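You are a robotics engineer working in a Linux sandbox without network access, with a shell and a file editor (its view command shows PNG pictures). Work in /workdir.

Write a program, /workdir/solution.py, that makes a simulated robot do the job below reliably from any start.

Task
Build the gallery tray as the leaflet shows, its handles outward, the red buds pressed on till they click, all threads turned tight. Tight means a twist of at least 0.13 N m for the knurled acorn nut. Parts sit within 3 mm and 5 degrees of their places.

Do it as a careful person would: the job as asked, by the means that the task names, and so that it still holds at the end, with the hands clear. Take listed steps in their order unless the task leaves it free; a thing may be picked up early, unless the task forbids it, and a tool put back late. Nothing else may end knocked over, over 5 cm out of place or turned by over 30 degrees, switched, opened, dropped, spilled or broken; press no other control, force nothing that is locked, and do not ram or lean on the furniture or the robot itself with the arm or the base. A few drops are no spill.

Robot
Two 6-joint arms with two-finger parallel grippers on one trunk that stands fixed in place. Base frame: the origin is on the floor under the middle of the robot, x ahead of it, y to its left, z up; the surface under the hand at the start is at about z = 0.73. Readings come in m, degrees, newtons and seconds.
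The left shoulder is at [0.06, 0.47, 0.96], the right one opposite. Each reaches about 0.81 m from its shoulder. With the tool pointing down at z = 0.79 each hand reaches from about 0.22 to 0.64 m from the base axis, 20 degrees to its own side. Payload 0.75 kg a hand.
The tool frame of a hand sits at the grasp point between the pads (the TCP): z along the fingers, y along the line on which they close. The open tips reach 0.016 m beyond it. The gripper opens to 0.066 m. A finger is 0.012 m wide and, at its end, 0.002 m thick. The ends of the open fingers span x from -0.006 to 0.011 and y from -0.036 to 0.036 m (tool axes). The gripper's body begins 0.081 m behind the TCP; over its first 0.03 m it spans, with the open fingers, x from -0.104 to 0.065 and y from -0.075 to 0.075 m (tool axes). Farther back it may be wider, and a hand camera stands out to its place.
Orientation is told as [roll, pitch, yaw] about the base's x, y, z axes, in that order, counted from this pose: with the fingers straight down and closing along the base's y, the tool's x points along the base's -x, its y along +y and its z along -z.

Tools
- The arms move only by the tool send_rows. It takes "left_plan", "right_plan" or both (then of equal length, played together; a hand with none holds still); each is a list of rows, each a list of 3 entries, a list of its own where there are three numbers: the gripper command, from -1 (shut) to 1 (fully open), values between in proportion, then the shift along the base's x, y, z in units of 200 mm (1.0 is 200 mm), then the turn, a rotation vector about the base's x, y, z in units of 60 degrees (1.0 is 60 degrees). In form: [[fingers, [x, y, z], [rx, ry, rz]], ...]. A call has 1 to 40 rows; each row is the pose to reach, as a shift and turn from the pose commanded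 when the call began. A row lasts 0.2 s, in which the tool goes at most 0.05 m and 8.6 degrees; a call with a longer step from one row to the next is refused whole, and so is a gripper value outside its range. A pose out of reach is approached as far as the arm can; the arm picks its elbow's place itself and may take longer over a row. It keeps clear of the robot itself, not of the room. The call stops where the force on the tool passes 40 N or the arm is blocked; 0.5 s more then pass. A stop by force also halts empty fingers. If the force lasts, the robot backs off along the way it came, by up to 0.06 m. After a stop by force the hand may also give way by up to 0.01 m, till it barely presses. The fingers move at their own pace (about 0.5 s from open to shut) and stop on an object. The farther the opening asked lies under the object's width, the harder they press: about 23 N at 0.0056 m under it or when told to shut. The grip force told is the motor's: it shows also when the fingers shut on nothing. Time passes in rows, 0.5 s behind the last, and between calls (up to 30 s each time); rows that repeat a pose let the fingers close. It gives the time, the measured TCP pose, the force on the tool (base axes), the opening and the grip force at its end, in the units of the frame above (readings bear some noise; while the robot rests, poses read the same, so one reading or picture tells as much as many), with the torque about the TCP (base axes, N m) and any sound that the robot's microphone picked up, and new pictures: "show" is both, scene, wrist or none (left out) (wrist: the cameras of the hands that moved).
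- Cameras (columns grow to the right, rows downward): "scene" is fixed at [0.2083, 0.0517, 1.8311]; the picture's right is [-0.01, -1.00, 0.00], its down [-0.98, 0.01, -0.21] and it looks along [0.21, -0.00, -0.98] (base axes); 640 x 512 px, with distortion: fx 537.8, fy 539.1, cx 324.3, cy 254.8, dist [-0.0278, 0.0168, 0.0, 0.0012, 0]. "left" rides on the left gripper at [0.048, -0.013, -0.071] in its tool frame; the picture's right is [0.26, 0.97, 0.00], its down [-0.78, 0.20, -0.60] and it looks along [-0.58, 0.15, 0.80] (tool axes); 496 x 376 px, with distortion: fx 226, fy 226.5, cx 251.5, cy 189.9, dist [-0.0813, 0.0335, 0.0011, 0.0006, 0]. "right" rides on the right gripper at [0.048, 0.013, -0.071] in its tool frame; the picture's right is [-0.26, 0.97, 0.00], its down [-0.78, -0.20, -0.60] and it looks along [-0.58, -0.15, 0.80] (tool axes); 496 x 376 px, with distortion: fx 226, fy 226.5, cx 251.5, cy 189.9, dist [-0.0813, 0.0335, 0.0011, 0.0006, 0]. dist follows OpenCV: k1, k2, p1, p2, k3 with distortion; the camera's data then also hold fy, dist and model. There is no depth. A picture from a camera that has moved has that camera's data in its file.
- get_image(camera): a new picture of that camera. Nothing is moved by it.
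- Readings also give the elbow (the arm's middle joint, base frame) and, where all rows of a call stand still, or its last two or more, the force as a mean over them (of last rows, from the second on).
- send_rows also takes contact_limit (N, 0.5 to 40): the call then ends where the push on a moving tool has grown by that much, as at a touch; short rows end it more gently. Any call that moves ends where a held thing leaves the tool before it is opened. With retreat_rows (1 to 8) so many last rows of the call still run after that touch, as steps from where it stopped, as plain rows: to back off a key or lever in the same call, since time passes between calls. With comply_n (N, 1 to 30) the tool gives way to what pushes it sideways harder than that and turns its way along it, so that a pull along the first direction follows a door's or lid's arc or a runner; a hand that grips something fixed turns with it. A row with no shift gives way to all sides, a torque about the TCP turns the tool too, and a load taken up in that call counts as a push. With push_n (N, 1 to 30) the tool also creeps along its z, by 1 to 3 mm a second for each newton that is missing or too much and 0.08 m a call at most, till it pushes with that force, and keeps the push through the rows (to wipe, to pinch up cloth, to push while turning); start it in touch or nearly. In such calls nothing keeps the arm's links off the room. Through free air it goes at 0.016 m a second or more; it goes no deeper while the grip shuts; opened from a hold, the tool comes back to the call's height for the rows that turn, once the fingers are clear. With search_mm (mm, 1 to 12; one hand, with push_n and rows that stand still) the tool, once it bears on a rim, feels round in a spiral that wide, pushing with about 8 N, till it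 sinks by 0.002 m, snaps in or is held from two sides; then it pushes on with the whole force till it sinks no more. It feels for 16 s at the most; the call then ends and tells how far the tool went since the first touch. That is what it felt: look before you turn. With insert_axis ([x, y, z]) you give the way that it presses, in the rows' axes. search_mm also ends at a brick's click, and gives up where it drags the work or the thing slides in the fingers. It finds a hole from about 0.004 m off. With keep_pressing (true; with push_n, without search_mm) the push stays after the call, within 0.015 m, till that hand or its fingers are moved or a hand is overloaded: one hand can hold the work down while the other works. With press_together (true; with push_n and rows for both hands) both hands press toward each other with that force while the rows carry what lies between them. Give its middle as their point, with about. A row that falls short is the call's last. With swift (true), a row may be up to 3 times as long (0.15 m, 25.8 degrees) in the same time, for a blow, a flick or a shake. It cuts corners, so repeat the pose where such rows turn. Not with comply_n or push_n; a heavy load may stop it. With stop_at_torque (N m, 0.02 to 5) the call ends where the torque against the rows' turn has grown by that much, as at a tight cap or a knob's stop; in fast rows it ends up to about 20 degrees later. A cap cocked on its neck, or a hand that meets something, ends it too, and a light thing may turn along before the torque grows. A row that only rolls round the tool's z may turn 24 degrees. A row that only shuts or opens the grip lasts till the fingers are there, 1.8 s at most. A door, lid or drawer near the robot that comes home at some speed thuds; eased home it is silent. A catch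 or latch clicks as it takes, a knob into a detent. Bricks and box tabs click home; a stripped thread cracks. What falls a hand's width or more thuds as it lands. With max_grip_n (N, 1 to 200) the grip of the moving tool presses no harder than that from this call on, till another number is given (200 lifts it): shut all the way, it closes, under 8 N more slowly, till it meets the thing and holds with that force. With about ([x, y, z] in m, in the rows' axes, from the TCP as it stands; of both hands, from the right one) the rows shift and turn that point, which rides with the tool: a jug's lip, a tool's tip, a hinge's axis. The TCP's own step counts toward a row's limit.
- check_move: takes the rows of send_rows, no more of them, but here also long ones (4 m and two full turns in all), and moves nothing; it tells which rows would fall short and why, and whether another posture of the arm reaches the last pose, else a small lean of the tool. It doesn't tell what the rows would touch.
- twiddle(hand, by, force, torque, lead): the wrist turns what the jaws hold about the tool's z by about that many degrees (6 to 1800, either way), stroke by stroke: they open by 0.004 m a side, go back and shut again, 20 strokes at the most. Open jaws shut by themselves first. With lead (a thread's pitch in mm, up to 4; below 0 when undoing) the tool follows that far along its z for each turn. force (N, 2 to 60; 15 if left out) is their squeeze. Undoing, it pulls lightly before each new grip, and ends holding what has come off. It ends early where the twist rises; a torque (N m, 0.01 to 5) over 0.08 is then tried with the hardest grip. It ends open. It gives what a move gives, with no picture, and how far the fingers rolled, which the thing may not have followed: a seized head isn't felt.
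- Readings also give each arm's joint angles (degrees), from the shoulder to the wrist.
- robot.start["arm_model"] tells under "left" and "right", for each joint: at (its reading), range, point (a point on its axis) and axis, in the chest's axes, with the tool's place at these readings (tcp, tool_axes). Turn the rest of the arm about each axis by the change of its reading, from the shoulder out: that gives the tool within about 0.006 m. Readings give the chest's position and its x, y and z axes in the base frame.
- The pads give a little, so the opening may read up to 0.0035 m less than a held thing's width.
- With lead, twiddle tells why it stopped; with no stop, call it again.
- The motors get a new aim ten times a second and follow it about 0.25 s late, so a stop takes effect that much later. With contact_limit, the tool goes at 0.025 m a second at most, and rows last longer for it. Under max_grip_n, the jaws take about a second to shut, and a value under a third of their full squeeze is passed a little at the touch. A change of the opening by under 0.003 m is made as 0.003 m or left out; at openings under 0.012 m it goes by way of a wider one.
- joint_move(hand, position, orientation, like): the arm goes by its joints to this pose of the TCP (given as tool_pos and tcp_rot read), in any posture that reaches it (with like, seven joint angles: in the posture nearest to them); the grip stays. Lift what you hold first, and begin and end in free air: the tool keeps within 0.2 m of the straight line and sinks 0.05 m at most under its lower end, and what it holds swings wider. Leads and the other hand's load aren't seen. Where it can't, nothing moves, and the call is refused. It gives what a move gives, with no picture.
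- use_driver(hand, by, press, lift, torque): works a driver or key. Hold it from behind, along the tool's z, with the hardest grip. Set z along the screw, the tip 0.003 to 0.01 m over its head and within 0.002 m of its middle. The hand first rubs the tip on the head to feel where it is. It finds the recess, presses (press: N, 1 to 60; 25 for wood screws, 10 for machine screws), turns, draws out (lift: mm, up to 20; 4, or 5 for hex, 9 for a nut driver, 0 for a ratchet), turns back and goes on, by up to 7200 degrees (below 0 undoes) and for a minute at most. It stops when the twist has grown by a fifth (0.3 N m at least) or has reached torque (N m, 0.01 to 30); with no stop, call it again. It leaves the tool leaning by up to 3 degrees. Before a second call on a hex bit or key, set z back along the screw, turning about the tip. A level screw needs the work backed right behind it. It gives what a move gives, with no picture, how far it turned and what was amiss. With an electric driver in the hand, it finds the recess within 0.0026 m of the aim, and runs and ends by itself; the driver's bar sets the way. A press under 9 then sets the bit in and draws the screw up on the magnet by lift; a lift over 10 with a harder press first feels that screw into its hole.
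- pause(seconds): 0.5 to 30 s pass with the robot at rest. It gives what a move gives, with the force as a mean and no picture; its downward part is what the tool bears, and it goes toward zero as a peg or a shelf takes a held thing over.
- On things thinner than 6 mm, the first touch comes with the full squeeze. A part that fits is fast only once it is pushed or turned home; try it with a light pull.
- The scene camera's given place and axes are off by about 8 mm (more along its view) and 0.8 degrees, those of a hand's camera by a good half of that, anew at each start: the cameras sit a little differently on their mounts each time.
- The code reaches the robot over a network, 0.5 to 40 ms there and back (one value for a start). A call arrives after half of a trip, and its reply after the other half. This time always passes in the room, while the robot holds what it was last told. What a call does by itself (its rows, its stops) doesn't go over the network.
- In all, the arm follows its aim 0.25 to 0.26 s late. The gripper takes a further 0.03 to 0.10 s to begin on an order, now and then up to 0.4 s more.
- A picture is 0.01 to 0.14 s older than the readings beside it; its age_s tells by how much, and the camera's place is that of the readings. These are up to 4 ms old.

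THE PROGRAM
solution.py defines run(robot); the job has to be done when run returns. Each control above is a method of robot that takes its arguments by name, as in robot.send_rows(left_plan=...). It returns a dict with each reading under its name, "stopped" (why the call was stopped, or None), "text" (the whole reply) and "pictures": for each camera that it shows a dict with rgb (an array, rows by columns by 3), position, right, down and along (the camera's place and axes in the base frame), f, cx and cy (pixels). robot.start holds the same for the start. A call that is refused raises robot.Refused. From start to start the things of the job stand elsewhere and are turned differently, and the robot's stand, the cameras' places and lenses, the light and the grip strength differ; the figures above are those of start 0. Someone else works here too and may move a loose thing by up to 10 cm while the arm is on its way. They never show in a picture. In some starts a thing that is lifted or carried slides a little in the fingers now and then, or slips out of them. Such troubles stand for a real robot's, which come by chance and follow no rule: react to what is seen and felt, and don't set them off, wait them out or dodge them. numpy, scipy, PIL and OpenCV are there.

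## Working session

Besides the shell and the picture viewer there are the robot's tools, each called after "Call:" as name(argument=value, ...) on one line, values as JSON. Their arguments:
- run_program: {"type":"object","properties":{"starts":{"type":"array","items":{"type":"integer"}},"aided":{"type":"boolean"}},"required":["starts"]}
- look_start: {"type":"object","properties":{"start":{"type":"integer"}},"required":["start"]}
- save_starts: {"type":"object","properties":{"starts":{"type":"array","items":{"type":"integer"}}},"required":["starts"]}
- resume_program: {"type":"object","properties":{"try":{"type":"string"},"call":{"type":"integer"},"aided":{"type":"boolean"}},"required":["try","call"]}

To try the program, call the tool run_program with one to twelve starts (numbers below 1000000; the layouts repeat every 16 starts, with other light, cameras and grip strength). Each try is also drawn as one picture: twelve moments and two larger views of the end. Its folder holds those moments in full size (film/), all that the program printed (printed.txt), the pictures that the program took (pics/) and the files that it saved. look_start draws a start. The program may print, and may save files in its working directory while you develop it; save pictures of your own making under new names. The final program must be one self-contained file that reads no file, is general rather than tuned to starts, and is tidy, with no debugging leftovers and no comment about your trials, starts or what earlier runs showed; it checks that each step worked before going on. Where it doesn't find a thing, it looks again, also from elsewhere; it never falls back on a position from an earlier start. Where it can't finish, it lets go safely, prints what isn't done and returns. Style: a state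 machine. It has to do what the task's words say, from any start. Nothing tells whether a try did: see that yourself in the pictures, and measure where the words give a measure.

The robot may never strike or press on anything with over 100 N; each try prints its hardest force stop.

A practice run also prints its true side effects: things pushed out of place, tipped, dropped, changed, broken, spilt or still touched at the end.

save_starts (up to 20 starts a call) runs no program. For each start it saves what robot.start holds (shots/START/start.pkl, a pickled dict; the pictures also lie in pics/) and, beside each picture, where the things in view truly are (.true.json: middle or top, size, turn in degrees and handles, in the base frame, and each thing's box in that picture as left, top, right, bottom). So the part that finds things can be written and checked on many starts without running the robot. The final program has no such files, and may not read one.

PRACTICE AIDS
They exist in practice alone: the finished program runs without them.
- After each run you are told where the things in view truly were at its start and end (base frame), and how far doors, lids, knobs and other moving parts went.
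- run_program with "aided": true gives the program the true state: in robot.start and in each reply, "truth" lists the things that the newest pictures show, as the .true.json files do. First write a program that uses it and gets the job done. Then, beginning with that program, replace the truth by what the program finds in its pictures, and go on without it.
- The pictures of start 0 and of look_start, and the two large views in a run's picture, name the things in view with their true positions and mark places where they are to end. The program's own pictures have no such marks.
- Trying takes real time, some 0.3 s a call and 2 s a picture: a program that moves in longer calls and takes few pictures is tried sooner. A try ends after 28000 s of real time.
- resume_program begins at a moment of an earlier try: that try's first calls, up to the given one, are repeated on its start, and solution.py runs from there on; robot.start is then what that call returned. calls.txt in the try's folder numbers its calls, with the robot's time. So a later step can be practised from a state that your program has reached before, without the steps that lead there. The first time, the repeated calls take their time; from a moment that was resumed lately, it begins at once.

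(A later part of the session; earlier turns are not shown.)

```bash
cd /workdir; ./tt 042_start69 28 240 150 | grep -v "line_up\|fingers \[0\|add " | cut -c1-150 | awk 'NR<400' | sed -n 1,260p | awk '$1>=70' | head -190
```

```text
 70 117.0 go l 1 [390.6 520.4 763.3] miss [0.7 -0.1 3.2] [-0.1 -0. 0.2] T op14.6 Fz15
 72 119.2 go l 1 [390.5 519.5 798.5] miss [1.2 0.5 0.5] [0.1 -0.1 -0.1] op24.5 Fz-3
 72 119.2 ===== make_room
 72 119.2 transfer [[baluster@[386 227 740]]]
 72 119.2 grasp [baluster@[386 227 740],[left,right]]
 73 124.0 go l 3 [388. 230.6 798.3] miss [-0.4 0.1 0.3] [0. -0.2 -0. ] op29.5 Fz2
 74 124.0 look l 74 fram:0.96/105 plat:0.92/140 hand:0.43/56X | frame[-0.8 0.6 -0. ]t3/3
 75 125.8 go l 1 [388. 230.6 771.1] miss [-0.1 -0.3 0.6] [-0.2 0.1 -0. ] op29.5 Fz2
 77 127.8 sink 766.1 miss 0.5 off [-0.3 0.8 0.5] op29.5 Fz2
 78 128.8 fingers [] -> 15.5
 78 128.8 put_down [left]
 79 132.5 go l 3 [331.5 219.7 788.4] miss [0.8 -0.4 0.4] [-0.1 0. -0.3] op15.5 Fz2
 80 132.5 look l 80 plat:0.88/101 balu*:1.00/72 | baluster[0.1 1.6 0.7]t1/1
 81 134.1 go l 1 [331.8 220. 769.9] miss [0.2 1. -0.2] [0.2 0.2 0.3] op15.5 Fz2
 82 135.4 go l 1 [331.8 220. 763.9] miss [-0.7 -0. 2.4] [-0. 0. -0.2] T op15.5 Fz12
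 84 137.8 go l 1 [331.2 220. 797.9] miss [0.7 -1.1 -0.7] [-0. 0. -0.] op25.4 Fz-4
 84 137.8 ===== make_room
 84 137.8 transfer [[frame@[582 153 735]]]
 84 137.8 grasp [frame@[582 153 735],[left,right]]
 85 142.1 go l 3 [586.2 224.7 839.2] miss [-1.2 1.4 -0.5] [0.2 0.4 0.2] op21.4 Fz1
 86 142.1 look l 86 fram:0.85/301 plat:0.97/215 | frame[-0.8 0.6 -0. ]t3/3
 87 144.2 go l 1 [586.2 224.7 784.3] miss [0.2 -0.3 0.7] [-0.3 -0.1 0.2] op21.4 Fz2
 90 147.2 sink 779.3 miss 0.2 off [1. 0.7 0.2] op21.4 Fz3
 91 148.1 fingers [] -> 5.0
 92 150.9 go l 1 [586.9 225.3 828.5] miss [-5.1 2.3 -13.4] [1.1 1.3 -0.3] op2.5 Fz-9
 93 150.9 look l 93 plat:0.83/113 fram*:0.77/295X/s108 | frame[-30.2 -13.1 11.1]t4/13
 93 150.9 put_down [left]
 94 153.7 go l 1 [582.2 227.8 857.4] miss [-0. -1.7 -0.5] [-0.3 0. -0.1] op0.9 Fz-11
 95 160.7 go l 2 [381.2 121.2 823.8] miss [1. -4.8 6.8] [-1.5 -0.2 -0.2] op0.0 Fz-1
 95 160.7 SETBACK the frame slipped out of the fingers
 95 160.7 lower [left]
 95 160.7 forget [frame@[454 110 787]]
 96 161.6 !! None ['heard: thud, thud']
 97 163.5 !! None ['heard: thud, thud, thud']
 97 163.5 go l 1 [384. 118. 898.7] miss [1. -1.1 -0.2] [-0.3 -0.4 -0.1] op6.2 Fz-3
 97 163.5 ===== make_room
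 98 166.9 go l 3 [456.3 124.5 902.3] miss [0.1 0.1 -0.5] [0.1 -0.1 -0. ] op66.0 Fz2
 99 166.9 look l 99 plat:0.10/103X balu:0.33/34X | 
 99 166.9 forget [baluster@[327 110 740]]
 99 166.9 forget [baluster@[296 160 730]]
 99 166.9 forget [nut@[316 46 749]]
 99 166.9 forget [baluster@[327 216 740]]
 99 166.9 forget [baluster@[327 276 740]]
 99 166.9 inspect [[429.1 139. 740.1],2]
 100 170.7 go l 1 [415.9 185.5 903.5] miss [0.8 -0.7 1.3] [0.2 0. -0.1] op66.0 Fz-1
 101 170.7 look l 101 fram:0.87/556 plat:0.05/75X | frame[-0.9 1.5 0.1]t0/0
 102 175.0 go l 1 [388.7 129. 905.7] miss [-0.8 -0.6 -0.6] [-0.1 0.1 -0. ] op66.0 Fz0
 103 175.0 forget [plate@[575 401 740]]
 103 175.0 look l 103 fram:0.92/652 plat:0.06/112X rail:0.99/60 | frame[-0.8 1.3 0. ]t0/0
 103 175.0 transfer [[frame@[429 139 740]]]
 103 175.0 grasp [frame@[429 139 740],[left,right]]
 104 179.1 go l 2 [379.3 87.3 843.9] miss [0.7 0.6 0.3] [-0. -0.1 -0.1] op22.3 Fz2
 105 179.1 look l 105 fram:0.95/456 rail:0.94/132 | frame[-0.7 1.2 -0. ]t0/0
 106 181.4 go l 1 [379.4 87.2 786.1] miss [-0.1 1.6 -1.4] [-0. -0. -0.2] op22.3 Fz1
 109 184.4 sink 781.1 miss -0.4 off [0.3 1.3 -0.4] op22.3 Fz1
 110 185.3 fingers [] -> 5.3
 111 188.1 go l 1 [379.8 88.5 830.6] miss [-4.6 1.7 -11.9] [0.8 1.3 -0.2] op7.1 Fz-11
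 112 188.1 look l 112 fing*:0.48/31X rail:0.91/70 fram*:0.83/414 | frame[-0.9 1.3 -1.2]t4/4
 112 188.1 put_down [left]
 113 190.8 go l 1 [375.1 90.2 855.2] miss [-0.6 0.3 -0.9] [0. 0.1 0.1] op7.1 Fz-11
 114 197.1 go l 2 [379. 313.6 821. ] miss [1.5 1.1 4.9] [0.1 -0.6 0.2] op7.1 Fz-4
 115 197.1 look l 115 rail:0.71/37 fram*:0.76/408 | frame[-1.2 1.4 0.6]t1/0
 116 199.4 go l 1 [379.1 314. 785.1] miss [0.5 2.2 2.1] [0.2 -0.1 0.6] op7.1 Fz-4
 117 201.7 go l 1 [379.1 314. 769.1] miss [1.7 0.7 10.3] [-0. -0.6 0.3] T op6.8 Fz20
 119 204.4 go l 1 [385. 314.3 840.2] miss [1.3 0.1 1. ] [-0.1 -0.2 -0.1] op17.0 Fz-4
 120 204.4 look l 120 fram:0.46/462X rail:0.89/45 | frame[0.1 0.3 -2. ]t0/1
 120 204.4 inspect [[455.1 317.3 740. ],1]
 121 207.2 go l 2 [466.7 357.3 905.7] miss [1.6 0.8 -0.1] [0.3 -0.1 0. ] op65.7 Fz-0
 122 207.2 look l 122 fram:0.62/544 | frame[-0.7 1. -1.8]t0/1
 122 207.2 ===== make_room
 122 207.2 transfer [[handle@[320 493 740]]]
 122 207.2 grasp [handle@[320 493 740],[left,right]]
 123 212.4 go l 2 [324.2 491.7 800.9] miss [0.1 -1.6 -0.3] [-0.1 0.1 -0.3] op25.7 Fz3
 124 212.4 look l 124 fram:0.38/140X balu:0.24/17X | frame[-0.6 0.8 -1.9]t0/1
 125 214.3 go l 1 [324. 492.4 800.4] miss [-0.4 -0.3 0. ] [0.2 -0.1 0.3] op25.7 Fz2
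 126 216.1 go l 1 [324. 492.4 762.5] miss [-1. 0.8 0.2] [-0.1 0.1 0.2] op25.7 Fz2
 128 218.1 sink 757.5 miss -0.0 off [-0.4 -0.2 -0. ] op25.7 Fz2
 129 219.0 fingers [] -> 18.3
 129 219.0 put_down [left]
 130 225.1 go l 5 [557.3 501. 779.7] miss [-0.6 0.4 -1.6] [-0.1 0.1 0.2] op18.3 Fz1
 131 225.1 look l 131 fram:0.00/71X hand*:0.91/205 | frame[-0.6 0.8 -1.9]t0/1 handle[-1.2 -0.3 -0.3]t0/1
 132 226.7 go l 1 [557.5 501.1 761.4] miss [0.3 0.8 0.3] [-0.2 -0.1 -0.1] op18.3 Fz1
 133 228.2 go l 1 [557.5 501.1 755.4] miss [1.1 0.9 4.9] [-0. -0.3 -0. ] T op18.3 Fz7
 135 230.7 go l 1 [559.2 502.2 794.2] miss [0.2 -0.5 0.6] [0.1 -0.2 -0. ] op24.2 Fz-3
 136 230.7 look l 136 fram:0.00/79X | frame[-0.6 0.8 -1.9]t0/1
 136 230.7 ===== make_room
 136 230.7 ===== plate
 137 234.7 go l 2 [574.8 397.4 890.8] miss [0. -2.5 0. ] [-0.1 -0.1 -0.1] op65.7 Fz-0
 138 234.7 look l 138 fram:0.08/127X | frame[-0.6 0.8 -1.9]t0/1
 138 234.7 grasp [plate@[539 405 741],[left]]
 139 242.0 go l 2 [624.1 370.6 784.8] miss [-0.8 -0.7 0.3] [-0.1 0.2 -0.1] op13.6 Fz2
 140 242.0 look l 140 fram:0.02/161X plat:0.85/190 hand:0.44/37X | frame[-0.6 0.8 -1.9]t0/1
 141 243.8 go l 1 [624.1 370.4 784. ] miss [-0.1 0.3 0.6] [0. 0.2 -0.3] op13.6 Fz2
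 142 245.1 go l 1 [624.1 370.4 764. ] miss [-0.2 0.5 -0.9] [-0. 0.2 0.1] op13.6 Fz2
 145 248.5 sink 757.5 miss 1.6 off [0.9 -0.5 0.1] op13.9 Fz5
 147 250.2 fingers [] -> 2.8
 147 250.2 SETBACK a pose is out of reach
 148 253.2 !! stopped in row 10 (left hand): the held thing left the tool
 148 253.2 SETBACK stopped in row 10 (left hand): the held thing left the tool
 148 253.2 lower [left]
 148 253.2 forget [plate@[540 404 822]]
 151 257.5 joint_move left None [0.6252, 0.3707, 0.8911] [3.1, 2.1, 67.4]
 151 257.5 go l 1 [623.1 370.5 900.1] miss [-0.4 0.3 -9.3] [0.2 0.5 -0. ] op5.9 Fz-0
 151 257.5 ===== plate
 152 259.2 go l 1 [551.5 423.7 890.8] miss [0.6 1.2 0.9] [0.2 -0.1 0. ] op66.0 Fz0
 153 259.2 look l 153 fram:0.41/321X/s31 | frame[-0.4 -0.3 -1.9]t0/1
 153 259.2 grasp [plate@[544 405 742],[left]]
 154 263.8 go l 2 [629.1 371.5 785.2] miss [-0.1 -0.4 -1.6] [0. 0.1 -0.3] op13.9 Fz1
 155 263.8 look l 155 fram:0.00/121X plat:0.82/198/s21 | frame[-0.5 -0.2 -1.9]t0/1
 156 267.5 go l 3 [542.2 402.8 852.3] miss [-0.4 2.1 0.4] [-0.2 -0. 0.3] op65.4 Fz-1
 157 267.5 look l 157 fram:0.38/360X plat:0.81/360 | frame[-0.5 -0.2 -2. ]t0/1
 157 267.5 SETBACK there is no way to take the plate
 159 270.3 go l 1 [542.2 404.9 900. ] miss [-1.1 -0.9 -0.2] [-0.3 -0. 0. ] op65.4 Fz-4
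 159 270.3 ===== plate
 159 270.3 grasp [plate@[545 407 740],[left]]
 160 273.5 go l 2 [630.5 373.4 784.1] miss [1.1 -1.2 -0.1] [-0.1 0.2 -0.1] op13.9 Fz1
 161 273.5 forget [frame@[454 318 740]]
 161 273.5 look l 161 fram:0.00/112X plat:0.75/206 | frame[-0.5 -0.2 -2. ]t0/1
 161 273.5 SETBACK the frame is not where it was
 163 276.5 go l 1 [629.7 372.9 848.8] miss [-0.5 -0. -0.4] [-0.1 0.1 -0. ] op21.1 Fz-4
 163 276.5 ===== plate
 164 279.7 go l 2 [476.9 315.2 890.8] miss [-1.2 -1.9 0.6] [-0.1 -0.1 -0.1] op66.0 Fz-1
 165 279.7 look l 165 plat:0.83/331 | 
 165 279.7 forget [bud@[433 499 747]]
 165 279.7 forget [baluster@[334 389 740]]
 165 279.7 forget [baluster@[328 276 740]]
 165 279.7 forget [baluster@[326 217 740]]
 165 279.7 inspect [[454.2 318.9 740.3],2]
 166 284.7 go l 1 [453.4 367.3 903.7] miss [-1.1 -0. -0.1] [0.1 -0.1 -0.1] op66.0 Fz-1
 167 284.7 look l 167 fram:0.50/558X plat:0.90/372 | frame[-1.1 0.5 -1.6]t0/1
 168 288.4 go l 1 [413.8 308.9 905.9] miss [-0.3 -0.5 -0.2] [-0.1 0.1 0. ] op66.0 Fz-0
 169 288.4 look l 169 fram:0.64/597/s16 plat:0.91/259 hand:0.28/51X | frame[-0.8 0.5 -1.5]t0/1
 169 288.4 grasp [plate@[545 407 740],[left]]
 170 292.2 go l 2 [630.5 373.4 783.9] miss [-1.2 1.5 -0.7] [0.1 0.1 -0.1] op14.6 Fz3
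 171 292.2 look l 171 fram:0.01/117X plat:0.82/198 | frame[-0.8 0.5 -1.6]t0/1
 172 297.3 go l 3 [543.4 410. 853.3] miss [1.6 1.2 -0.4] [0. -0.2 -0. ] op66.0 Fz-1
 173 297.3 look l 173 fram:0.17/347X plat:0.76/320 | frame[-0.8 0.6 -1.6]t0/1
 173 297.3 SETBACK there is no way to take the plate
 175 300.0 go l 1 [545.7 410.9 900.3] miss [-0.4 0.6 -1.2] [0.1 0.1 0. ] op66.0 Fz-4
 175 300.0 ===== plate
 175 300.0 grasp [plate@[545 407 739],[left]]
 176 304.4 go l 2 [630.2 374.1 783.4] miss [-0.5 -1.1 0. ] [-0.1 -0. -0.4] op14.3 Fz2
 177 304.4 forget [frame@[454 319 740]]
 177 304.4 look l 177 fram:0.00/117X plat:0.76/205 hand:0.45/35X | frame[-0.8 0.6 -1.6]t0/1
 177 304.4 SETBACK the frame is not where it was
 180 308.7 joint_move left None [0.6289, 0.3739, 0.8529] [2.2, 1.9, 68.0]
 180 308.7 go l 1 [626.1 374. 849.8] miss [0.7 0.2 2.3] [0. -0.3 -0.1] op21.1 Fz-3
 180 308.7 ===== plate
 181 311.2 go l 1 [476.9 315.3 890.8] miss [-0.3 -1.4 0.7] [0.1 -0.1 -0.2] op65.7 Fz-1
 182 311.2 look l 182 plat:0.83/334 hand:0.40/41X | 
 182 311.2 forget [baluster@[328 277 740]]
 182 311.2 forget [baluster@[325 220 740]]
 182 311.2 forget [bud@[433 499 747]]
 182 311.2 forget [baluster@[334 389 740]]
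 182 311.2 inspect [[454.4 318.8 740.6],2]
 183 316.2 go l 1 [453.5 367.1 903.9] miss [0.5 1.1 0. ] [0. -0.1 -0.1] op65.7 Fz-1
 184 316.2 look l 184 fram:0.51/557 plat:0.90/373 | frame[-0.8 0.4 -1.3]t1/1
 185 320.1 go l 1 [413.9 308.8 906.2] miss [-0.7 -0.5 -0.1] [-0.1 0.3 0.1] op65.7 Fz0
 186 320.1 look l 186 fram:0.64/593 plat:0.90/259 hand:0.23/51X | frame[-0.6 0.4 -1.3]t1/1
 186 320.1 grasp [plate@[545 407 740],[left]]
 187 323.9 go l 2 [630.5 373.4 783.7] miss [0.3 2.1 -0. ] [0.1 0. 0.2] op14.3 Fz1
 188 323.9 look l 188 fram:0.00/115X plat:0.80/199 hand:0.44/35X | frame[-0.6 0.5 -1.4]t0/1
 189 328.0 go l 3 [563.2 443.6 852.5] miss [0.4 1.4 -0.6] [0.1 -0.1 0.1] op65.7 Fz-2
 190 328.0 look l 190 fram:0.41/397X plat:0.84/330 | frame[-0.7 0.5 -1.5]t0/1
 190 328.0 SETBACK there is no way to take the plate
 192 330.7 go l 1 [564.1 445.2 900. ] miss [-0.2 0.4 -1.5] [0.1 -0.1 0.3] op65.7 Fz-3
 192 330.7 ===== plate
 192 330.7 grasp [plate@[545 407 740],[left]]
 193 333.5 go l 2 [630.1 373.5 784. ] miss [-0.7 0.5 -0.5] [-0. 0. -0.2] op13.6 Fz2
 194 333.5 look l 194 fram:0.00/115X plat:0.78/201 | frame[-0.7 0.6 -1.5]t0/1
 195 335.5 go l 1 [630.2 373.5 763.9] miss [-0.6 0.5 1. ] [0.2 0.1 -0.1] op13.6 Fz1
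 198 338.9 sink 757.4 miss 1.6 off [0.8 -0.4 0.1] op13.6 Fz5
 200 340.6 fingers [] -> 2.8
 200 340.6 SETBACK a pose is out of reach
 200 340.6 SETBACK a pose is out of reach
 200 340.6 lower [left]
 202 343.4 go l 1 [632.2 372.4 829. ] miss [0.9 -0.5 -2.3] [-0.2 0. -0. ] op9.3 Fz-4
 202 343.4 ===== plate
 202 343.4 grasp [plate@[548 406 721],[left]]
 204 352.3 go l 3 [625.8 371.3 785.5] miss [1.6 2.6 1.4] [0.1 -0.1 0.2] op14.3 Fz2
 205 352.3 look l 205 plat:0.89/108/s35 | 
 206 353.9 go l 1 [628.2 373. 785.6] miss [0.4 0.3 -0.2] [-0. 0. -0.1] op14.3 Fz2
 207 355.3 go l 1 [628.2 373. 768.5] miss [0. 0.4 0.8] [0.1 -0.2 -0.1] op14.3 Fz3
 209 357.5 sink 762.0 miss 0.3 off [-1.4 -0.2 -1.2] op14.3 Fz2
 210 358.4 fingers [] -> 3.1
 210 358.4 SETBACK a pose is out of reach
 211 361.2 !! stopped in row 12 (left hand): the held thing left the tool
 211 361.2 SETBACK stopped in row 12 (left hand): the held thing left the tool
 211 361.2 lower [left]
 211 361.2 forget [plate@[550 407 837]]
```

View /workdir/runs/042_start69/film.png

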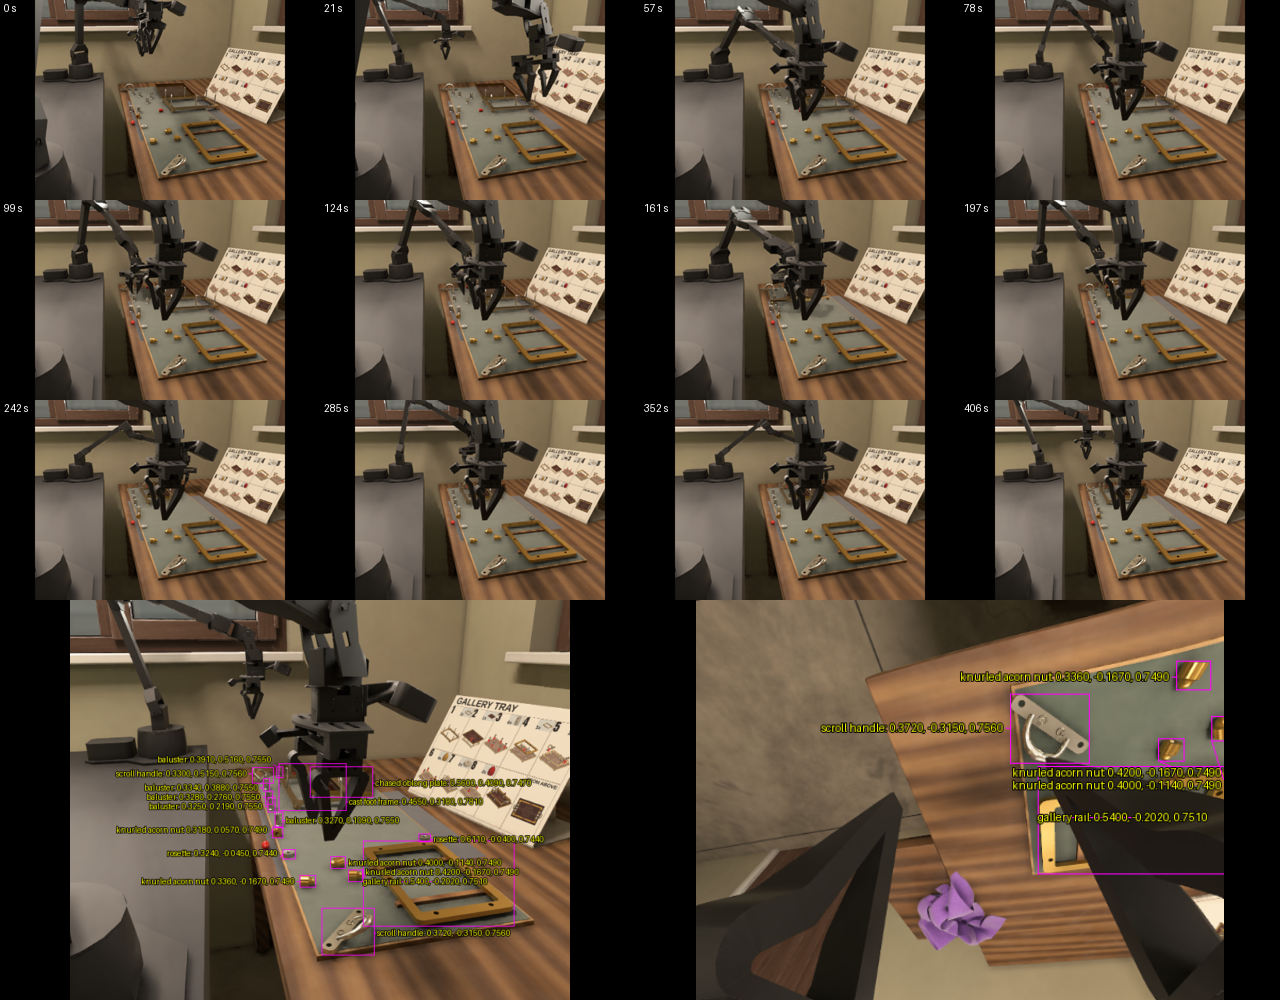

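```bash
cd /workdir; sed -n 1,520p src/f_plan.py
```

```text
# ---------------------------------------------------------------- planning

Grip = namedtuple('Grip', 'cost R p pad closing width hold entry', defaults=[np.zeros(3)])
TIP = np.array([4.2, 0, 16.2]) * MM
# Large parts: where they are pinched (mm), along which own axis, how wide they are there and the fingers open (mm).
PINCHES = {
    'frame': [((0, 72 * s, 45), 1, 5.2, 22) for s in (1, -1)],
    'plate': [((0, 91.5 * s, 2.6), 1, 2.1, 14) for s in (1, -1)] + [((131.5 * s, 0, 3.5), 0, 2.1, 16) for s in (1, -1)],
    'rail': [((0, 71.8 * s, 1), 1, 14.6, 26) for s in (1, -1)] + [((114.6 * s, 0, 1), 0, 20.4, 32) for s in (1, -1)],
    'handle': [((0, 0, 1.5), 0, 19.2, 25.5)] + [((0, 42 * s, 1.5), 0, 19.2, 28) for s in (1, -1)],
    'handle upside down': [((0, y, 6.5), 0, 19.2, 30) for y in (0, 42, -42)],
    'handle on edge': [((0, y, 4), 2, 8, 18) for y in (0, 42, -42)],
}
# Heavy parts: the least and the most (degrees) by which they droop from the pinch, as the grip is strong or weak.
DROOP = {'frame': (4, 9), 'plate': (1, 23), 'rail': (0, 2)}
# Small parts: the height on their axis (mm) that meets this point of the pads (tool axes, mm), to move or to mount them.
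MOVING_HOLD = {'baluster': (15, (4.5, 0, 11)), 'nut': (9, (4.5, 0, 11)), 'rosette': (4, (4.2, 0, 13)),
               'bud': (8, (4.5, 0, 11))}
MOUNTING_HOLD = {'baluster': (20, (3, 0, 11)), 'nut': (7, (.5, 0, 11)), 'rosette': (4, (4, 0, 13.3)),
                 'bud': (7, (3, 0, 11))}
# Rolls at which a handle may be let go, with their costs: it then stands, leans on its loop or lies on edge.
RELEASE_ROLLS = {0: 0, 8: .3, -20: .4, -40: .8, 41: 3.5, 85: 4, 115: 4.5, -90: 7}
RIGHTS_ITSELF = {'baluster': 18, 'nut': 28, 'rosette': 28, 'bud': 24}
# The cost of putting a thing down in the tray's way, on the rail's battens or where the rail is to be handed on.
KEEPING_FREE = {'way': 7, 'battens': 9, 'rail': 2}
# The room wanted by fingers on the plate over the frame, where a stud ends in the finger's hollow back.
ASTRIDE = -12 * MM
STROKE = 164 * DEG
STUD_REACH = .576
LIFTING_REACH = .615
BODY_FACE = np.array([(x, y, -80) for x in (-100, -60, -20, 20, 60) for y in (-70, -25, 25, 70)]
                     + [(65, y, -59) for y in (-25, 25)]) * MM
MAP_CORNER, MAP_STEP, MAP_SHAPE = np.array([0, -.9]), 3 * MM, (340, 620)


def gripper_gap(points, opening):
    """How far points (tool axes) stay from the fingers and from the gripper's body and camera."""
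    if not len(points):
        return 1.
    x, y, z = points.T / MM
    back, out = 16.2 - z, abs(y) - opening / 2 / MM
    fingers = np.max([-back, back - 100, .94 * (-.7 - .364 * back - x), .98 * (x - 9.1 - .19 * back), -out,
                      .92 * (out - 2.05 - .433 * back)], 0)
    body = np.max([z + 81, -104 - x, x - 65, abs(y) - 75], 0)
    camera = np.max([z + 60, abs(x - 50) - 22, abs(y) - 36], 0)
    return min(fingers.min(), body.min() - 4, camera.min() - 4) * MM


def gripper_corners(opening):
    """Eight corners of the fingers, then those of the body and the camera, in the tool's axes."""
    half = opening / 2 / MM
    return np.array([(x, side * y, z) for x, y, z in (
        (-.7, half + 1, 16.2), (9.1, half + 1, 16.2), (-4, half + 6, 7), (11, half + 6, 7), (68, 75, -77),
        (-107, 75, -77), (75, 36, -56)) for side in (1, -1)]) * MM


def pointing(closing, pitch, down=-UP):
    """The tool's axes with the fingers closing along a direction and pitched about it."""
    z = turn(closing * pitch) @ down
    return np.c_[np.cross(closing, z), closing, z]


def upright(thing):
    return tilt_of(thing.R) < 9 * DEG or thing.kind in ('baluster', 'rosette') and tilt_of(thing.R) > 171 * DEG


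def room_for(thing):
    """How far from the tray a part has to lie for the fingers to get at it."""
    return (19 if thing.kind == 'handle' else 6) * MM


def drooped(R, p, pad, degrees):
    """A part's pose after it has drooped from the point where it is pinched."""
    sag = turn(unit(np.cross(UP, p - pad)) * degrees * DEG)
    return sag @ R, pad + sag @ (p - pad)


def cells_of(points):
    cells = np.clip(((points[..., :2] - MAP_CORNER) / MAP_STEP).round().astype('i4'), 0, np.array(MAP_SHAPE) - 1)
    return cells[..., 0], cells[..., 1]


def hull_of(points):
    return cv2.convexHull(np.stack(cells_of(points)[::-1], 1).astype('i4'))


def gap_map(outlines):
    """A function that tells how far points stay, seen from above, from the hulls of these sets of points."""
    free = np.ones(MAP_SHAPE, 'u1')
    for points in outlines:
        cv2.fillConvexPoly(free, hull_of(points), 0)
    gaps = cv2.distanceTransform(free, cv2.DIST_L2, 5) * MAP_STEP
    return lambda points: gaps[cells_of(points)]


def footprint(kind, step=.02):
    """Points all over a large part's plan."""
    low, high = CLOUDS[kind].min(0), CLOUDS[kind].max(0)
    xs, ys = (np.linspace(low[k], high[k], int((high[k] - low[k]) / step) + 2) for k in (0, 1))
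    return np.array([(x, y, 0) for x in xs for y in ys])


class Obstacles:
    """Points on the things that a hand has to keep clear of, and a map of their heights."""

    def __init__(self, clouds, margin=5):
        self.points = np.concatenate(clouds + [np.zeros((0, 3))])
        heights = np.full(MAP_SHAPE, MAT_TOP)
        np.maximum.at(heights, cells_of(self.points), self.points[:, 2])
        self.heights = cv2.dilate(heights, np.ones((2 * margin + 1,) * 2))

    def under_body(self, Rs, ps):
        """For tool poses, how far the gripper's body stays above everything."""
        points = (BODY_FACE @ Rs.transpose(0, 2, 1)) + ps[:, None]
        return (points[..., 2] - self.heights[cells_of(points)]).min(1)


class Planner:
    """Chooses grips, places and viewpoints that are in reach and clear of everything known."""

    def __init__(self, world, builder):
        self.world, self.builder = world, builder
        self.kept_free = {}

    def mat_axes(self):
        """The mat's axes with x to the robot's right and y away from it."""
        R = rot_z(heading(self.world.mat.R[:, 0]))
        return R if R[0, 1] > 0 else rot_z(np.pi) @ R

    def mat_grid(self, half_length, half_width, step):
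        xs, ys = (np.linspace(-half, half, int(2 * half / step) + 1) for half in (half_length, half_width))
        return np.array([(x, y, 0) for x in xs for y in ys]) @ self.mat_axes().T + [*self.world.mat.p[:2], MAT_TOP]

    def span(self, p):
        """The level distance of points from the building arm's shoulder."""
        return np.linalg.norm((p - self.builder.shoulder)[..., :2], axis=-1)

    def haul(self, hand, p):
        """The shift toward its shoulder after which an arm has the strength to lift the frame from p."""
        way = (hand.shoulder - p) * [1, 1, 0]
        return unit(way) * max(norm(way) - LIFTING_REACH, 0)

    def obstacles(self, without=None):
        return Obstacles([t.cloud() for t in self.world.known() if t is not without])

    def neighbours(self, thing):
        """The light parts that lie so near a thing that they may be in the fingers' way."""
        gap_at = gap_map([thing.cloud()])
        return [t for t in self.world.loose(*MIDDLE) if t is not thing and gap_at(t.cloud()).min() < .022]

    def way_out(self, hand):
        """The shortest level shift after which the held part can be lifted without catching under a large one."""
        (R, p), cloud = hand.pose(), hand.held.cloud()
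        large = Obstacles([t.cloud() for t in self.world.known(*LARGE) if t is not hand.held], 2)
        near = large.points[np.linalg.norm(large.points - p, axis=1) < .12]
        least = min(gripper_gap((near - p) @ R, hand.opening), 0) - 1 * MM
        for length, angle in product(range(0, 45, 4), range(0, 360, 30)):
            shift = length * MM * level(angle * DEG)
            if ((large.heights[cells_of(cloud + shift)] < np.maximum(cloud[:, 2], MAT_TOP) + 8 * MM).all()
                    and gripper_gap((near - p - shift) @ R, hand.opening) > least):
                return shift
        return np.zeros(3)

    def way_in(self, hand):
        """Places of the tool by which a light part gets from near the table's edge over the mat while still low."""
        (R, p), inward, obstacles = hand.pose(), self.mat_axes()[:, 1], self.obstacles(hand.held)
        length = min(.08 - BOARD[1] - (hand.held.middle - self.world.mat.p) @ inward, .1)
        load = np.r_[hand.held.cloud(), p + np.r_[gripper_corners(hand.opening), BODY_FACE] @ R.T]
        for part, lift in product((1, .6), (.02, .045)) if length > .02 else ():
            shifts = lift * UP + np.outer(np.linspace(0, part * length, 10), inward)
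            swept, end = load + shifts[:, None], p + shifts[-1]
            if ((swept[..., 2] > obstacles.heights[cells_of(swept)] + 3 * MM).all() and hand.effort(R, end) < .3
                    and self.crowding(R, end, hand.opening, obstacles.points) < .2):
                return [p + shifts[0], end]
        return []

    def crowding(self, R, p, width, points, wanted=6 * MM):
        """The cost of a tool pose for what it comes close to; infinite where it collides."""
        corners = gripper_corners(width) @ R.T + p
        above = corners[:, 2] - (MAT_TOP if wanted == ASTRIDE else self.world.floor_at(corners, 1.5 * MM))
        gap = gripper_gap((points[(abs(points - p) < .17).all(1)] - p) @ R, width)
        if above[8:].min() < 0 or above[:8].min() < -2 * MM or gap < min(wanted - 4 * MM, -3 * MM):
            return np.inf
        x, y, z = ((np.r_[corners, [p - .27 * R[:, 2]]] - self.world.mat.p) @ self.mat_axes()).T
        outside = max((y - BOARD[1] - .04 - .4 * z).max(), 2.4 * (abs(x).max() - BOARD[0] - .115), 0)
        return (.6 * max(wanted - gap, 0) / (6 * MM) + 2 * (gap < wanted - 5 * MM) + 50 * outside
                + .3 * max(1 - above[8:].min() / .015, 0))

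    def off_the_floor(self, grip):
        """The grip, raised a little if the fingertips need that."""
        corners = gripper_corners(grip.width)[:8] @ grip.R.T + grip.p
        lift = np.clip((self.world.floor_at(corners, 1.5 * MM) + .7 * MM - corners[:, 2]).max(), 0, 3 * MM)
        return grip._replace(cost=grip.cost + 100 * lift, p=grip.p + lift * UP)

    def with_entry(self, grip, points):
        """The grip with the level step that the fingers need to come down beside what hangs over the part."""
        points = points[(np.linalg.norm((points - grip.pad)[:, :2], axis=1) < .06) & (points[:, 2] > grip.pad[2] + .01)]
        back, best = -grip.R[:, 2] * [1, 1, 0], grip._replace(cost=np.inf)
        for length in (0, .008, .016, .024, .032) if norm(back) > .2 else (0,):
            entry = length * back / max(norm(back), .2)
            gap = min(gripper_gap((points - grip.p - shift) @ grip.R, opening) for opening in (grip.width, grip.hold)
                      for shift in [0] + [entry + rise * UP for rise in (.01, .02, .03, .04, .05)])
            cost = grip.cost + 20 * length + 800 * max(-gap, 0)
            if gap > -5 * MM and cost < best.cost:
                best = grip._replace(cost=cost, entry=entry)
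            if gap > 0:
                break
        return best

    def small_grips(self, thing, mounting):
        """Grips across a small part's axis; one that lies may also be taken end to end."""
        height, pad = (MOUNTING_HOLD if mounting else MOVING_HOLD)[thing.kind]
        hold, axis = 2 * RADIUS[thing.kind], UP if upright(thing) else thing.R[:, 2]
        at, along = thing.middle + axis * (height * MM - HEIGHT[thing.kind] / 2), level(heading(axis))
        slants = (0,) if mounting else (0, 14, -14, 26, -26, 36, -36, 45, -45)
        if upright(thing) or axis[2] < -.97 and not mounting:
            tools = [(pointing(level(yaw * DEG), pitch * DEG), (pitch / 80) ** 2)
                     for yaw in range(0, 360, 15) for pitch in slants]
        elif mounting:
            return
        else:
            tools = [(turn(along * lean * DEG) @ pointing(side * np.cross(UP, along), pitch * DEG),
                      (pitch / 80) ** 2 + abs(lean) / 14)
                     for side in (1, -1) for pitch in range(-48, 49, 6) for lean in (0, 16, -16)]
        margins = ((13, 0, 0), (7, 0, .4), (7, 3.5, .8))[:2 if mounting else 3]
        for (R, cost), (spare, edge, dearer) in product(tools, margins):
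            p = at - R @ (pad - np.array([edge, 0, 0])) * MM
            yield Grip(cost + dearer, R, p, at, R[:, 1], hold + spare * MM, hold)
        if abs(axis[2]) < .6 and thing.kind != 'rosette':
            hold = HEIGHT[thing.kind]
            for side, pitch, (spare, edge, dearer) in product((1, -1), slants, ((10, 0, 1), (7, 3.5, 1.8))):
                R = pointing(side * along, pitch * DEG)
                p = thing.middle - R @ (pad - np.array([edge, 0, 0])) * MM
                yield Grip(dearer + abs(pitch) / 60, R, p, thing.middle, side * axis, hold + spare * MM, hold)

    def large_grips(self, thing, pinches, leans=(0,)):
        R, p = thing.pose()
        pad = np.array([3, 0, -4]) * MM if thing.kind == 'frame' else TIP
        pitches = (0, 8, -8, 16, -16, 24, -24, 32, -32)[:5 if thing.kind == 'plate' else 9]
        for (place, axis, hold, width), side, pitch, lean in product(pinches, (1, -1), pitches, leans):
            at, closing, down = p + R @ place * MM, side * R[:, axis], R[:, 0 if axis == 2 else 2]
            tool = turn(unit(np.cross(UP, at - p)) * lean * DEG) @ pointing(closing, pitch * DEG,
                                                                            -down * np.sign(down[2]))
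            cost = (pitch / (12 if thing.kind == 'plate' else 28)) ** 2 + lean / 40
            cost += 1.8 * (thing.kind == 'handle' and place[1] != 0 or thing.kind == 'rail' and axis == 0)
            lift = UP * 4.9 * MM * abs(np.sin(pitch * DEG))
            yield Grip(cost, tool, at + lift - tool @ pad, at, closing, width * MM, hold * MM)

    def loop_grips(self, handle):
        """Grips on the apex of a handle's loop, which is round, so that the handle may lie at any roll."""
        R, p = handle.pose()
        at, across = p + R @ LOOP_APEX * MM, unit(np.cross(UP, R[:, 1]))
        depth = np.clip(at[2] - self.world.floor_at(at) - 1 * MM, 3.5 * MM, 8 * MM)
        for side, pitch, lean in product((1, -1), (0, 15, -15), (0, 12, -12, 24, -24)[:5 if depth > 7 * MM else 3]):
            tool = turn(np.cross(across, UP) * lean * DEG) @ pointing(side * across, pitch * DEG)
            cost = 1.5 * upright(handle) + (pitch / 20) ** 2 + (lean / 20) ** 2
            yield Grip(cost, tool, at - tool @ (TIP - depth * UP), at, tool[:, 1], 19 * MM, 8.5 * MM)

    def handle_grips(self, handle, mounting):
        across, _, up = handle.R[2]
        if up > .8 and abs(across) < .25:
            pinches = PINCHES['handle']
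        elif mounting or up > -.8 and abs(across) < .8:
            pinches = []
        else:
            pinches = PINCHES['handle upside down' if up < -.8 else 'handle on edge']
        return [*self.large_grips(handle, pinches), *(() if mounting else self.loop_grips(handle))]
< truncated lines 270-281 >
...bstacles, grips = self.obstacles(thing), list(grips)
        if not grips:
            return None
        Rs, ps = np.array([g.R for g in grips]), np.array([g.p for g in grips])
        variety = sum(.8 * ((Rs * R).sum((1, 2)) > 1 + 2 * np.cos(25 * DEG)) for R in thing.spurned)
        options = [(cost + grip.cost, hand, grip) for hand in hands for cost, grip in zip(
            hand.effort(Rs, ps, hand.joints) + hand.effort(Rs, ps + .1 * UP) / 2 + variety, grips) if cost < np.inf]
        best, least = (np.inf,), goals.least if goals else 0
        wanted = ASTRIDE if thing.kind == 'plate' and not thing.parent and thing.p[2] > MAT_TOP + .02 else 6 * MM
        for cost, hand, grip in sorted(options, key=lambda option: option[0]):
            if cost + least >= best[0]:
                break
            grip = self.off_the_floor(grip._replace(cost=cost))
            grip = self.with_entry(grip, obstacles.points) if thing.kind in MIDDLE else grip
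            cost = grip.cost + self.crowding(grip.R, grip.p, grip.width, obstacles.points, wanted)
            start = hand.solve(grip.R, grip.p)
            if thing.kind == 'frame':
                cost += max(72 - hand.solve(grip.R, grip.p + .06 * UP)[2] / DEG, 0) / 14
                cost += 10 * norm(self.haul(hand, thing.p))
            if thing.kind == 'handle':
                by_loop = (grip.pad - thing.p) @ thing.R[:, 2] > 10 * MM
                rest = thing.cloud()[(CLOUDS['handle'][:, 2] > 10 * MM) != by_loop]
                cost += 600 * max(2 * MM - gripper_gap((rest - grip.p) @ grip.R, grip.width), 0)
            if cost + least < best[0]:
                if goals:
                    poses = [drooped(*thing.pose(), grip.pad, degrees) for degrees in DROOP.get(thing.kind, [0])]
                    cost += max(self.best_goal(hand, grip.R.T @ R, (p - grip.p) @ grip.R, grip.hold, goals, start,
                                               obstacles)[0] for R, p in poses)
                best = (cost, hand, grip) if cost < best[0] else best
        return best if best[0] < np.inf else None

    def best_goal(self, hand, own_R, own_p, hold, goals, start, obstacles):
        """The cheapest of the goals for a thing held like this: cost, the tool's pose and the goal's index."""
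        Rs, ps, costs = goals.tool_poses(own_R, own_p)
        lowest = (Rs[:, 2] @ gripper_corners(hold)[8:].T).min(1) + ps[:, 2]
        costs, best = np.where(lowest > MAT_TOP, costs, np.inf), (np.inf, None, None, None)
        open_ = np.flatnonzero(costs < np.inf)
        costs[open_] += hand.effort(Rs[open_], ps[open_], start)
        open_ = np.flatnonzero(costs < np.inf)
        costs[open_] += hand.effort(Rs[open_], ps[open_] + goals.rise * UP) / 2
        costs[open_] += 150 * np.maximum(4 * MM - obstacles.under_body(Rs[open_], ps[open_]), 0)
        for index in np.argsort(costs)[:40]:
            if costs[index] < best[0]:
                cost = costs[index] + self.crowding(Rs[index], ps[index], hold + goals.spare, obstacles.points,
                                                    goals.gap)
                best = (cost, Rs[index], ps[index], index) if cost < best[0] else best
        return best

    def free_places(self, thing, preference):
        """Goals for putting a thing down on the mat; preference(turn, middles) tells what each costs."""
        small, obstacles, room = thing.kind in RADIUS, self.obstacles(thing), room_for(thing)
        gap_at = gap_map([t.cloud() for t in self.world.known() if t is not thing])
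        kept = [(KEEPING_FREE[name], gap_map([outline])) for name, outline in self.kept_free.items()
                if thing.kind not in ('frame', name)]
        middle = (CLOUDS[thing.kind].min(0) + CLOUDS[thing.kind].max(0)) / 2
        spots, Rs, ps, costs = self.mat_grid(*(BOARD - .018), .02), [], [], []
        for posture, posture_cost in self.postures(thing):
            for yaw in range(0, 360, 15):
                R = rot_z(yaw * DEG) @ posture
                origins = spots - (R @ middle) * [1, 1, 0] - UP * (CLOUDS[thing.kind] @ R[2]).min()
                if small:
                    plan, width, inside = spots[:, None], .014, self.world.inside_mat(spots) - .012
                else:
                    plan, width = origins[:, None] + footprint(thing.kind) @ R.T, 0
                    feet = FEET['frame'] * .9 if thing.kind == 'rail' else FEET[thing.kind]
                    inside = self.world.inside_mat(origins[:, None] + feet @ R.T).min(1) - .006
                gap = gap_at(plan).min(1) - width
                cost = posture_cost + preference(R, spots) + 25 * np.maximum(.03 - gap, 0) + 20 * np.maximum(
                    .015 - inside, 0) + .3 * np.linalg.norm(spots - thing.p, axis=1)
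                for weight, kept_gap_at in kept:
                    kept_gap = kept_gap_at(plan).min(1) - width
                    cost += weight * (kept_gap < room + 2 * MM) + 15 * np.maximum(room + .02 - kept_gap, 0)
                cost += small * 4 * np.maximum(.05 - BOARD[1] - (spots - self.world.mat.p) @ self.mat_axes()[:, 1], 0)
                if small and abs(R[2, 2]) < .3:
                    cost += self.righting_effort(R[:, 2], spots, obstacles)
                good = np.flatnonzero((gap > .007) & (inside > 0))
                ranks = np.unique((np.linspace(0, 1, 45 if small else 150) ** 2 * len(good)).astype(int))[:-1]
                good = good[np.argsort(cost[good])[ranks]]
                Rs.append(np.broadcast_to(R, (len(good), 3, 3)))
                ps.append(origins[good])
                costs.append(cost[good])
        return Goals(*map(np.concatenate, (Rs, ps, costs)), spare=(6 if thing.kind == 'handle' else 10) * MM)

    def postures(self, thing):
        """The ways up in which a thing may be put down, with their costs; a small part may lean toward the hand."""
        if thing.kind == 'handle' and not upright(thing):
            return [(self.mat_axes() @ rot_y(roll * DEG), cost) for roll, cost in RELEASE_ROLLS.items()
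                    if rot_y(roll * DEG)[2] @ thing.R[2] > -.2]
        if thing.kind not in RADIUS:
            return [(self.mat_axes(), 0.)]
        axis, approach = thing.R[:, 2], thing.parent.R[:, 2] if thing.parent else -UP
        postures = []
        for end in (axis, -axis) if thing.kind in ('baluster', 'rosette') else (axis,):
            righting = swing(end, UP)
            relief = turn_of(swing(righting @ approach, -UP))
            tilts = [tilt for tilt in np.linspace(0, RIGHTS_ITSELF[thing.kind], 4) if tilt * DEG <= norm(relief) < 2.8]
            postures += [(turn(unit(relief) * tilt * DEG) @ righting @ thing.R, tilt / 30) for tilt in tilts]
        if thing.kind != 'rosette' and abs(axis @ approach) < .9:
            lying = swing(axis, level(heading(axis if abs(axis[2]) < .7 else -approach * axis[2])))
            postures.append((lying @ thing.R, 2.5))
        elif thing.kind != 'rosette' and axis[2] < -.9:
            postures += [(swing(axis, unit(level(yaw * DEG) - .9 * UP)) @ thing.R, 2.5) for yaw in range(0, 360, 45)]
        return postures

    def righting_effort(self, axis, spots, obstacles):
        """The cost of taking a part that lies at these spots from beyond its tip, so as to stand it up."""
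        costs = []
        for side in (1, -1):
            R = pointing(side * unit(np.cross(UP, axis)), side * 40 * DEG)
            ps = spots + 9 * MM * UP - R @ TIP * .7
            room = obstacles.under_body(np.broadcast_to(R, (len(ps), 3, 3)), ps)
            costs.append(self.builder.effort(R, ps) + 150 * np.maximum(6 * MM - room, 0))
        return np.minimum(np.min(costs, 0), 3)

    def handy(self, kind):
        """The preference for places from which the building arm can go on with a part."""
        def preference(R, middles):
            if kind == 'rail':
                span = np.minimum(*(self.span(middles + side * .072 * R[:, 1]) for side in (1, -1)))
            else:
                span = self.span(middles)
            return 8 * np.maximum(span - .5, 0) + 25 * np.maximum(span - .565, 0) + 5 * np.maximum(.33 - span, 0)

        return preference

    def seat_goals(self, frame, seats):
        """Goals for mounting a part on one of these seats. A nut's lets the wrist make a whole stroke."""
        Rs, ps, owners = [], [], []
        for seat in seats:
            p = frame.p + frame.R @ seat.p
            turns = [frame.R @ R for R in seat.turns]
            if seat.kind in RADIUS:
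                turns = [frame.R @ rot_z(yaw * DEG) @ DOWN for yaw in range(0, 360, 15)]
            if seat.kind == 'nut':
                turns = [turns[0] @ rot_z(self.builder.solve(turns[0], p)[5] - STROKE + 8 * DEG)]
            Rs, ps, owners = Rs + turns, ps + [p] * len(turns), owners + [seat] * len(turns)
        goals = Goals(Rs, ps, [seat.failures for seat in owners], seat.top - seat.p[2] + .03, 6 * MM,
                      ASTRIDE if seat.kind == 'plate' else 1 * MM, seat.kind in RADIUS)
        goals.seats = owners
        return goals

    def plate_effort(self, R, p):
        """The cost of lowering the plate on to a frame with these axes at these places."""
        costs = []
        for out in (R[:, 1], -R[:, 1]):
            for closing, pitch in product((out, -out), (0, 8, -8, 16, -16)):
                tools = [turn(np.cross(UP, out) * degrees * DEG) @ pointing(closing, pitch * DEG)
                         for degrees in DROOP['plate']]
                efforts = [sum(self.builder.effort(tool, p + out * .0915 + z * UP - tool @ TIP) for z in (.025, .115))
                           for tool in tools]
                costs.append(np.maximum(*efforts) + (pitch / 30) ** 2)
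        return np.min(costs, 0)

    def stud_span(self, R, p):
        return self.span(p[..., None, :] + np.c_[STUDS, np.zeros(6)] * MM @ R.T).max(-1)

    def footing(self, R, p):
        return self.world.inside_mat(p[..., None, :] + FEET['frame'] @ R.T).min(-1)

    def takes_plate(self, frame):
        """Whether the frame stands on the mat, along it, where the plate can be lowered on to it."""
        R, p = frame.pose()
        others = [t.cloud() for t in self.world.loose('rail')]
        return (self.footing(R, p) > 0 and abs(R[:, 0] @ self.mat_axes()[:, 0]) > .92 and self.plate_effort(R, p) < .55
                and gap_map(others)(p + footprint('plate') @ R.T).min() > 4 * MM)

    def blockers(self, way):
        hull = hull_of(way)
        return [t for t in self.world.loose('handle', *RADIUS) if room_for(t) / MAP_STEP > -max(
            cv2.pointPolygonTest(hull, (float(y), float(x)), True) for (y, x), in hull_of(t.cloud()))]

    def way(self, *poses):
        """The outline that the plate, with the fingers at its ends, sweeps between these poses."""
        outline = np.array([(x * a, y * b, 0) for x, y in ((137, 97), (158, 15)) for a in (1, -1) for b in (1, -1)])
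        return np.concatenate([p + outline * MM @ R.T for R, p in poses])

    def staging_place(self, frame):
        """Where the frame is to take the plate."""
        if self.takes_plate(frame):
            return frame.pose()
        R, spots = self.mat_axes(), self.mat_grid(*(BOARD - .02), .02)
        gap = gap_map([t.cloud() for t in self.world.loose('plate', 'rail')])(spots[:, None] + footprint('plate') @ R.T)
        costs = 2 * self.plate_effort(R, spots) + 3 * self.stud_span(R, spots) + 40 * np.maximum(.012 - gap.min(1), 0)
        costs[(self.footing(R, spots) < 8 * MM) | (gap.min(1) <= 0)] = np.inf
        best = min(np.argsort(costs)[:40], key=lambda k: costs[k] + .35 * len(self.blockers(self.way((R, spots[k])))))
        return R, spots[best]

    def workable(self, frame):
        return self.stud_span(*frame.pose()) < STUD_REACH and self.footing(*frame.pose()) > 0

    def building_place(self, start):
        """Where the tray is to be built: on the mat, with every stud in easy reach, and little in the way there."""
        R, spots = self.mat_axes(), self.mat_grid(*(BOARD - .02), .01)
        spans = self.stud_span(R, spots)
        costs = (15 * np.maximum(spans - .535, 0) + 100 * np.maximum(spans - .562, 0)
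                 + 6 * abs((spots - start[1]) @ R[:, 1]) + 60 * np.maximum(.022 - self.footing(R, spots), 0))
        best = min(np.argsort(costs)[:50],
                   key=lambda k: costs[k] + .3 * len(self.blockers(self.way(start, (R, spots[k])))))
        return R, spots[best]

    def relay_place(self, tray):
        """The outline of the place where the right hand is to lay the rail for the left one."""
        R, spots, plan = self.mat_axes(), self.mat_grid(*(BOARD - [.115, .075]), .015), footprint('rail')
        gap_at = gap_map([self.way(tray), self.kept_free.get('battens', tray[1][None])])
        gap = gap_at(spots[:, None] + plan @ R.T).min(1)
        stretch = self.span((spots + .115 * R[:, 0]) * [1, -1, 1])
        costs = self.handy('rail')(R, spots) + 10 * np.maximum(stretch - .56, 0) + 60 * np.maximum(.025 - gap, 0)
        outlines = {k: spots[k] + plan * 1.1 @ R.T for k in np.argsort(costs)[:40]}
        return outlines[min(outlines, key=lambda k: costs[k] + .3 * len(self.blockers(outlines[k])))]

    def viewpoint(self, hand, target, distance, lowest, sight=-UP, keep_off=np.zeros((0, 3))):
        """A tool pose that shows the target clear of the fingers, as nearly along sight as may be; or None."""
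        Rs = np.array([rot_z(yaw * DEG) @ rot_y(-pitch * DEG) @ DOWN for yaw in range(0, 360, 15)
                       for pitch in (-25, -12, 0, 12, 25, 38)])
        sights = Rs @ unit(np.array([-.25, .05 * -hand.sign, .96]))
        ps = target - sights * distance - Rs @ hand.camera.own_p
        ps[:, 2] = np.maximum(ps[:, 2], lowest - (Rs[:, 2] @ gripper_corners(WIDE_OPEN).T).min(1))
        costs = hand.effort(Rs, ps, hand.joints) + 1.2 * np.linalg.norm(sights - sight, axis=1)
        costs[abs((ps - self.world.mat.p) @ self.mat_axes()[:, 0]) > BOARD[0]] = np.inf
        for index in np.argsort(costs)[:60]:
            R, p = Rs[index], ps[index]
            if costs[index] < np.inf and gripper_gap((keep_off - p) @ R, WIDE_OPEN) > .04 and self.crowding(
                    R, p, WIDE_OPEN, keep_off[:0]) < .5:
                return R, p
        return None


class Goals:
    """Poses at which a carried thing may end, with their costs. rise is how far above them it must get too,
    spare how much wider the fingers open there, gap the room that they should have."""

    def __init__(self, Rs, ps, costs, rise=.1, spare=10 * MM, gap=6 * MM, of_tool=False):
        self.Rs, self.ps, self.costs = np.array(Rs), np.array(ps), np.array(costs, float)
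        self.rise, self.spare, self.gap, self.of_tool = rise, spare, gap, of_tool
        self.least = self.costs.min(initial=np.inf)

    def tool_poses(self, own_R, own_p):
        Rs = self.Rs if self.of_tool else self.Rs @ own_R.T
        return Rs, self.ps - Rs @ own_p, self.costs
```

```bash
cd /workdir; for f in runs/04[02]_start*/trace.txt; do awk -v f=${f:5:11} '/grasp \[frame/{g=1;n=0;s=f" "$1":"} g&&/fingers \[\]/{s=s" shut "$NF; h=1} g&&h&&/ go /{match($0,/op[0-9.]+/); s=s" "substr($0,RSTART+2,RLENGTH-2)} g&&h&&/ look /{match($0,/fram\*:[^ ]+/); s=s" ("substr($0,RSTART+6,RLENGTH-6)")"} g&&/SETBACK/{s=s" SETBACK"} g&&(/let_go/||/=====/){print s; g=0;h=0}' $f; done
```

```text
040_start58 72: shut 4.8 2.2 1.6 SETBACK
040_start58 89: shut 5.0 6.4 6.6 (0.93/114) 6.6 6.8 (0.77/102) 6.8 6.8
040_start61 55: shut 5.0 5.5 5.5 (0.65/207) 5.5 2.5 (0.09/179X/s18) 2.5 2.5 2.2
040_start61 81: shut 5.3 7.0 (0.80/397) 7.0 7.0 (0.65/411) 7.0 7.0
040_start62 41: shut 4.7 5.5 5.5 (0.84/69) 5.5 5.5 (0.45/87X) 5.5 5.1
040_start66 55: shut 4.7 5.3 5.3 (0.74/187) 5.3 2.2 (0.08/181X/s20) 2.2 3.5 1.8 SETBACK
040_start66 78: shut 5.0 6.5 (0.85/393) 6.5 6.5 (0.81/399) 6.5 6.7
040_start67 140: shut 4.6 3.5 3.5 (0.63/422) 3.5 3.5 (0.65/330X/s52) 3.5 3.5 3.5
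042_start69 84: shut 5.0 2.5 (0.77/295X/s108) 0.9 0.0 SETBACK
042_start69 103: shut 5.3 7.1 (0.83/414) 7.1 7.1 (0.76/408) 7.1 6.8
042_start74 65: shut 4.5 1.9 1.9 SETBACK
042_start74 83: shut 5.1 6.2 (0.79/312) 6.2 6.2 (0.70/303) 6.2 6.1 6.6
042_start77 54: shut 5.0 5.0 5.0 (0.74/267/s16) 5.0 1.5 SETBACK
042_start77 73: shut 5.3 6.8 (0.91/403) 6.8 7.1 (0.74/423) 7.1 7.4
042_start78 40: shut 6.2 6.2 6.2 (0.53/128) 6.2 7.0 (0.81/91/s33) 6.7 6.7 6.2
```

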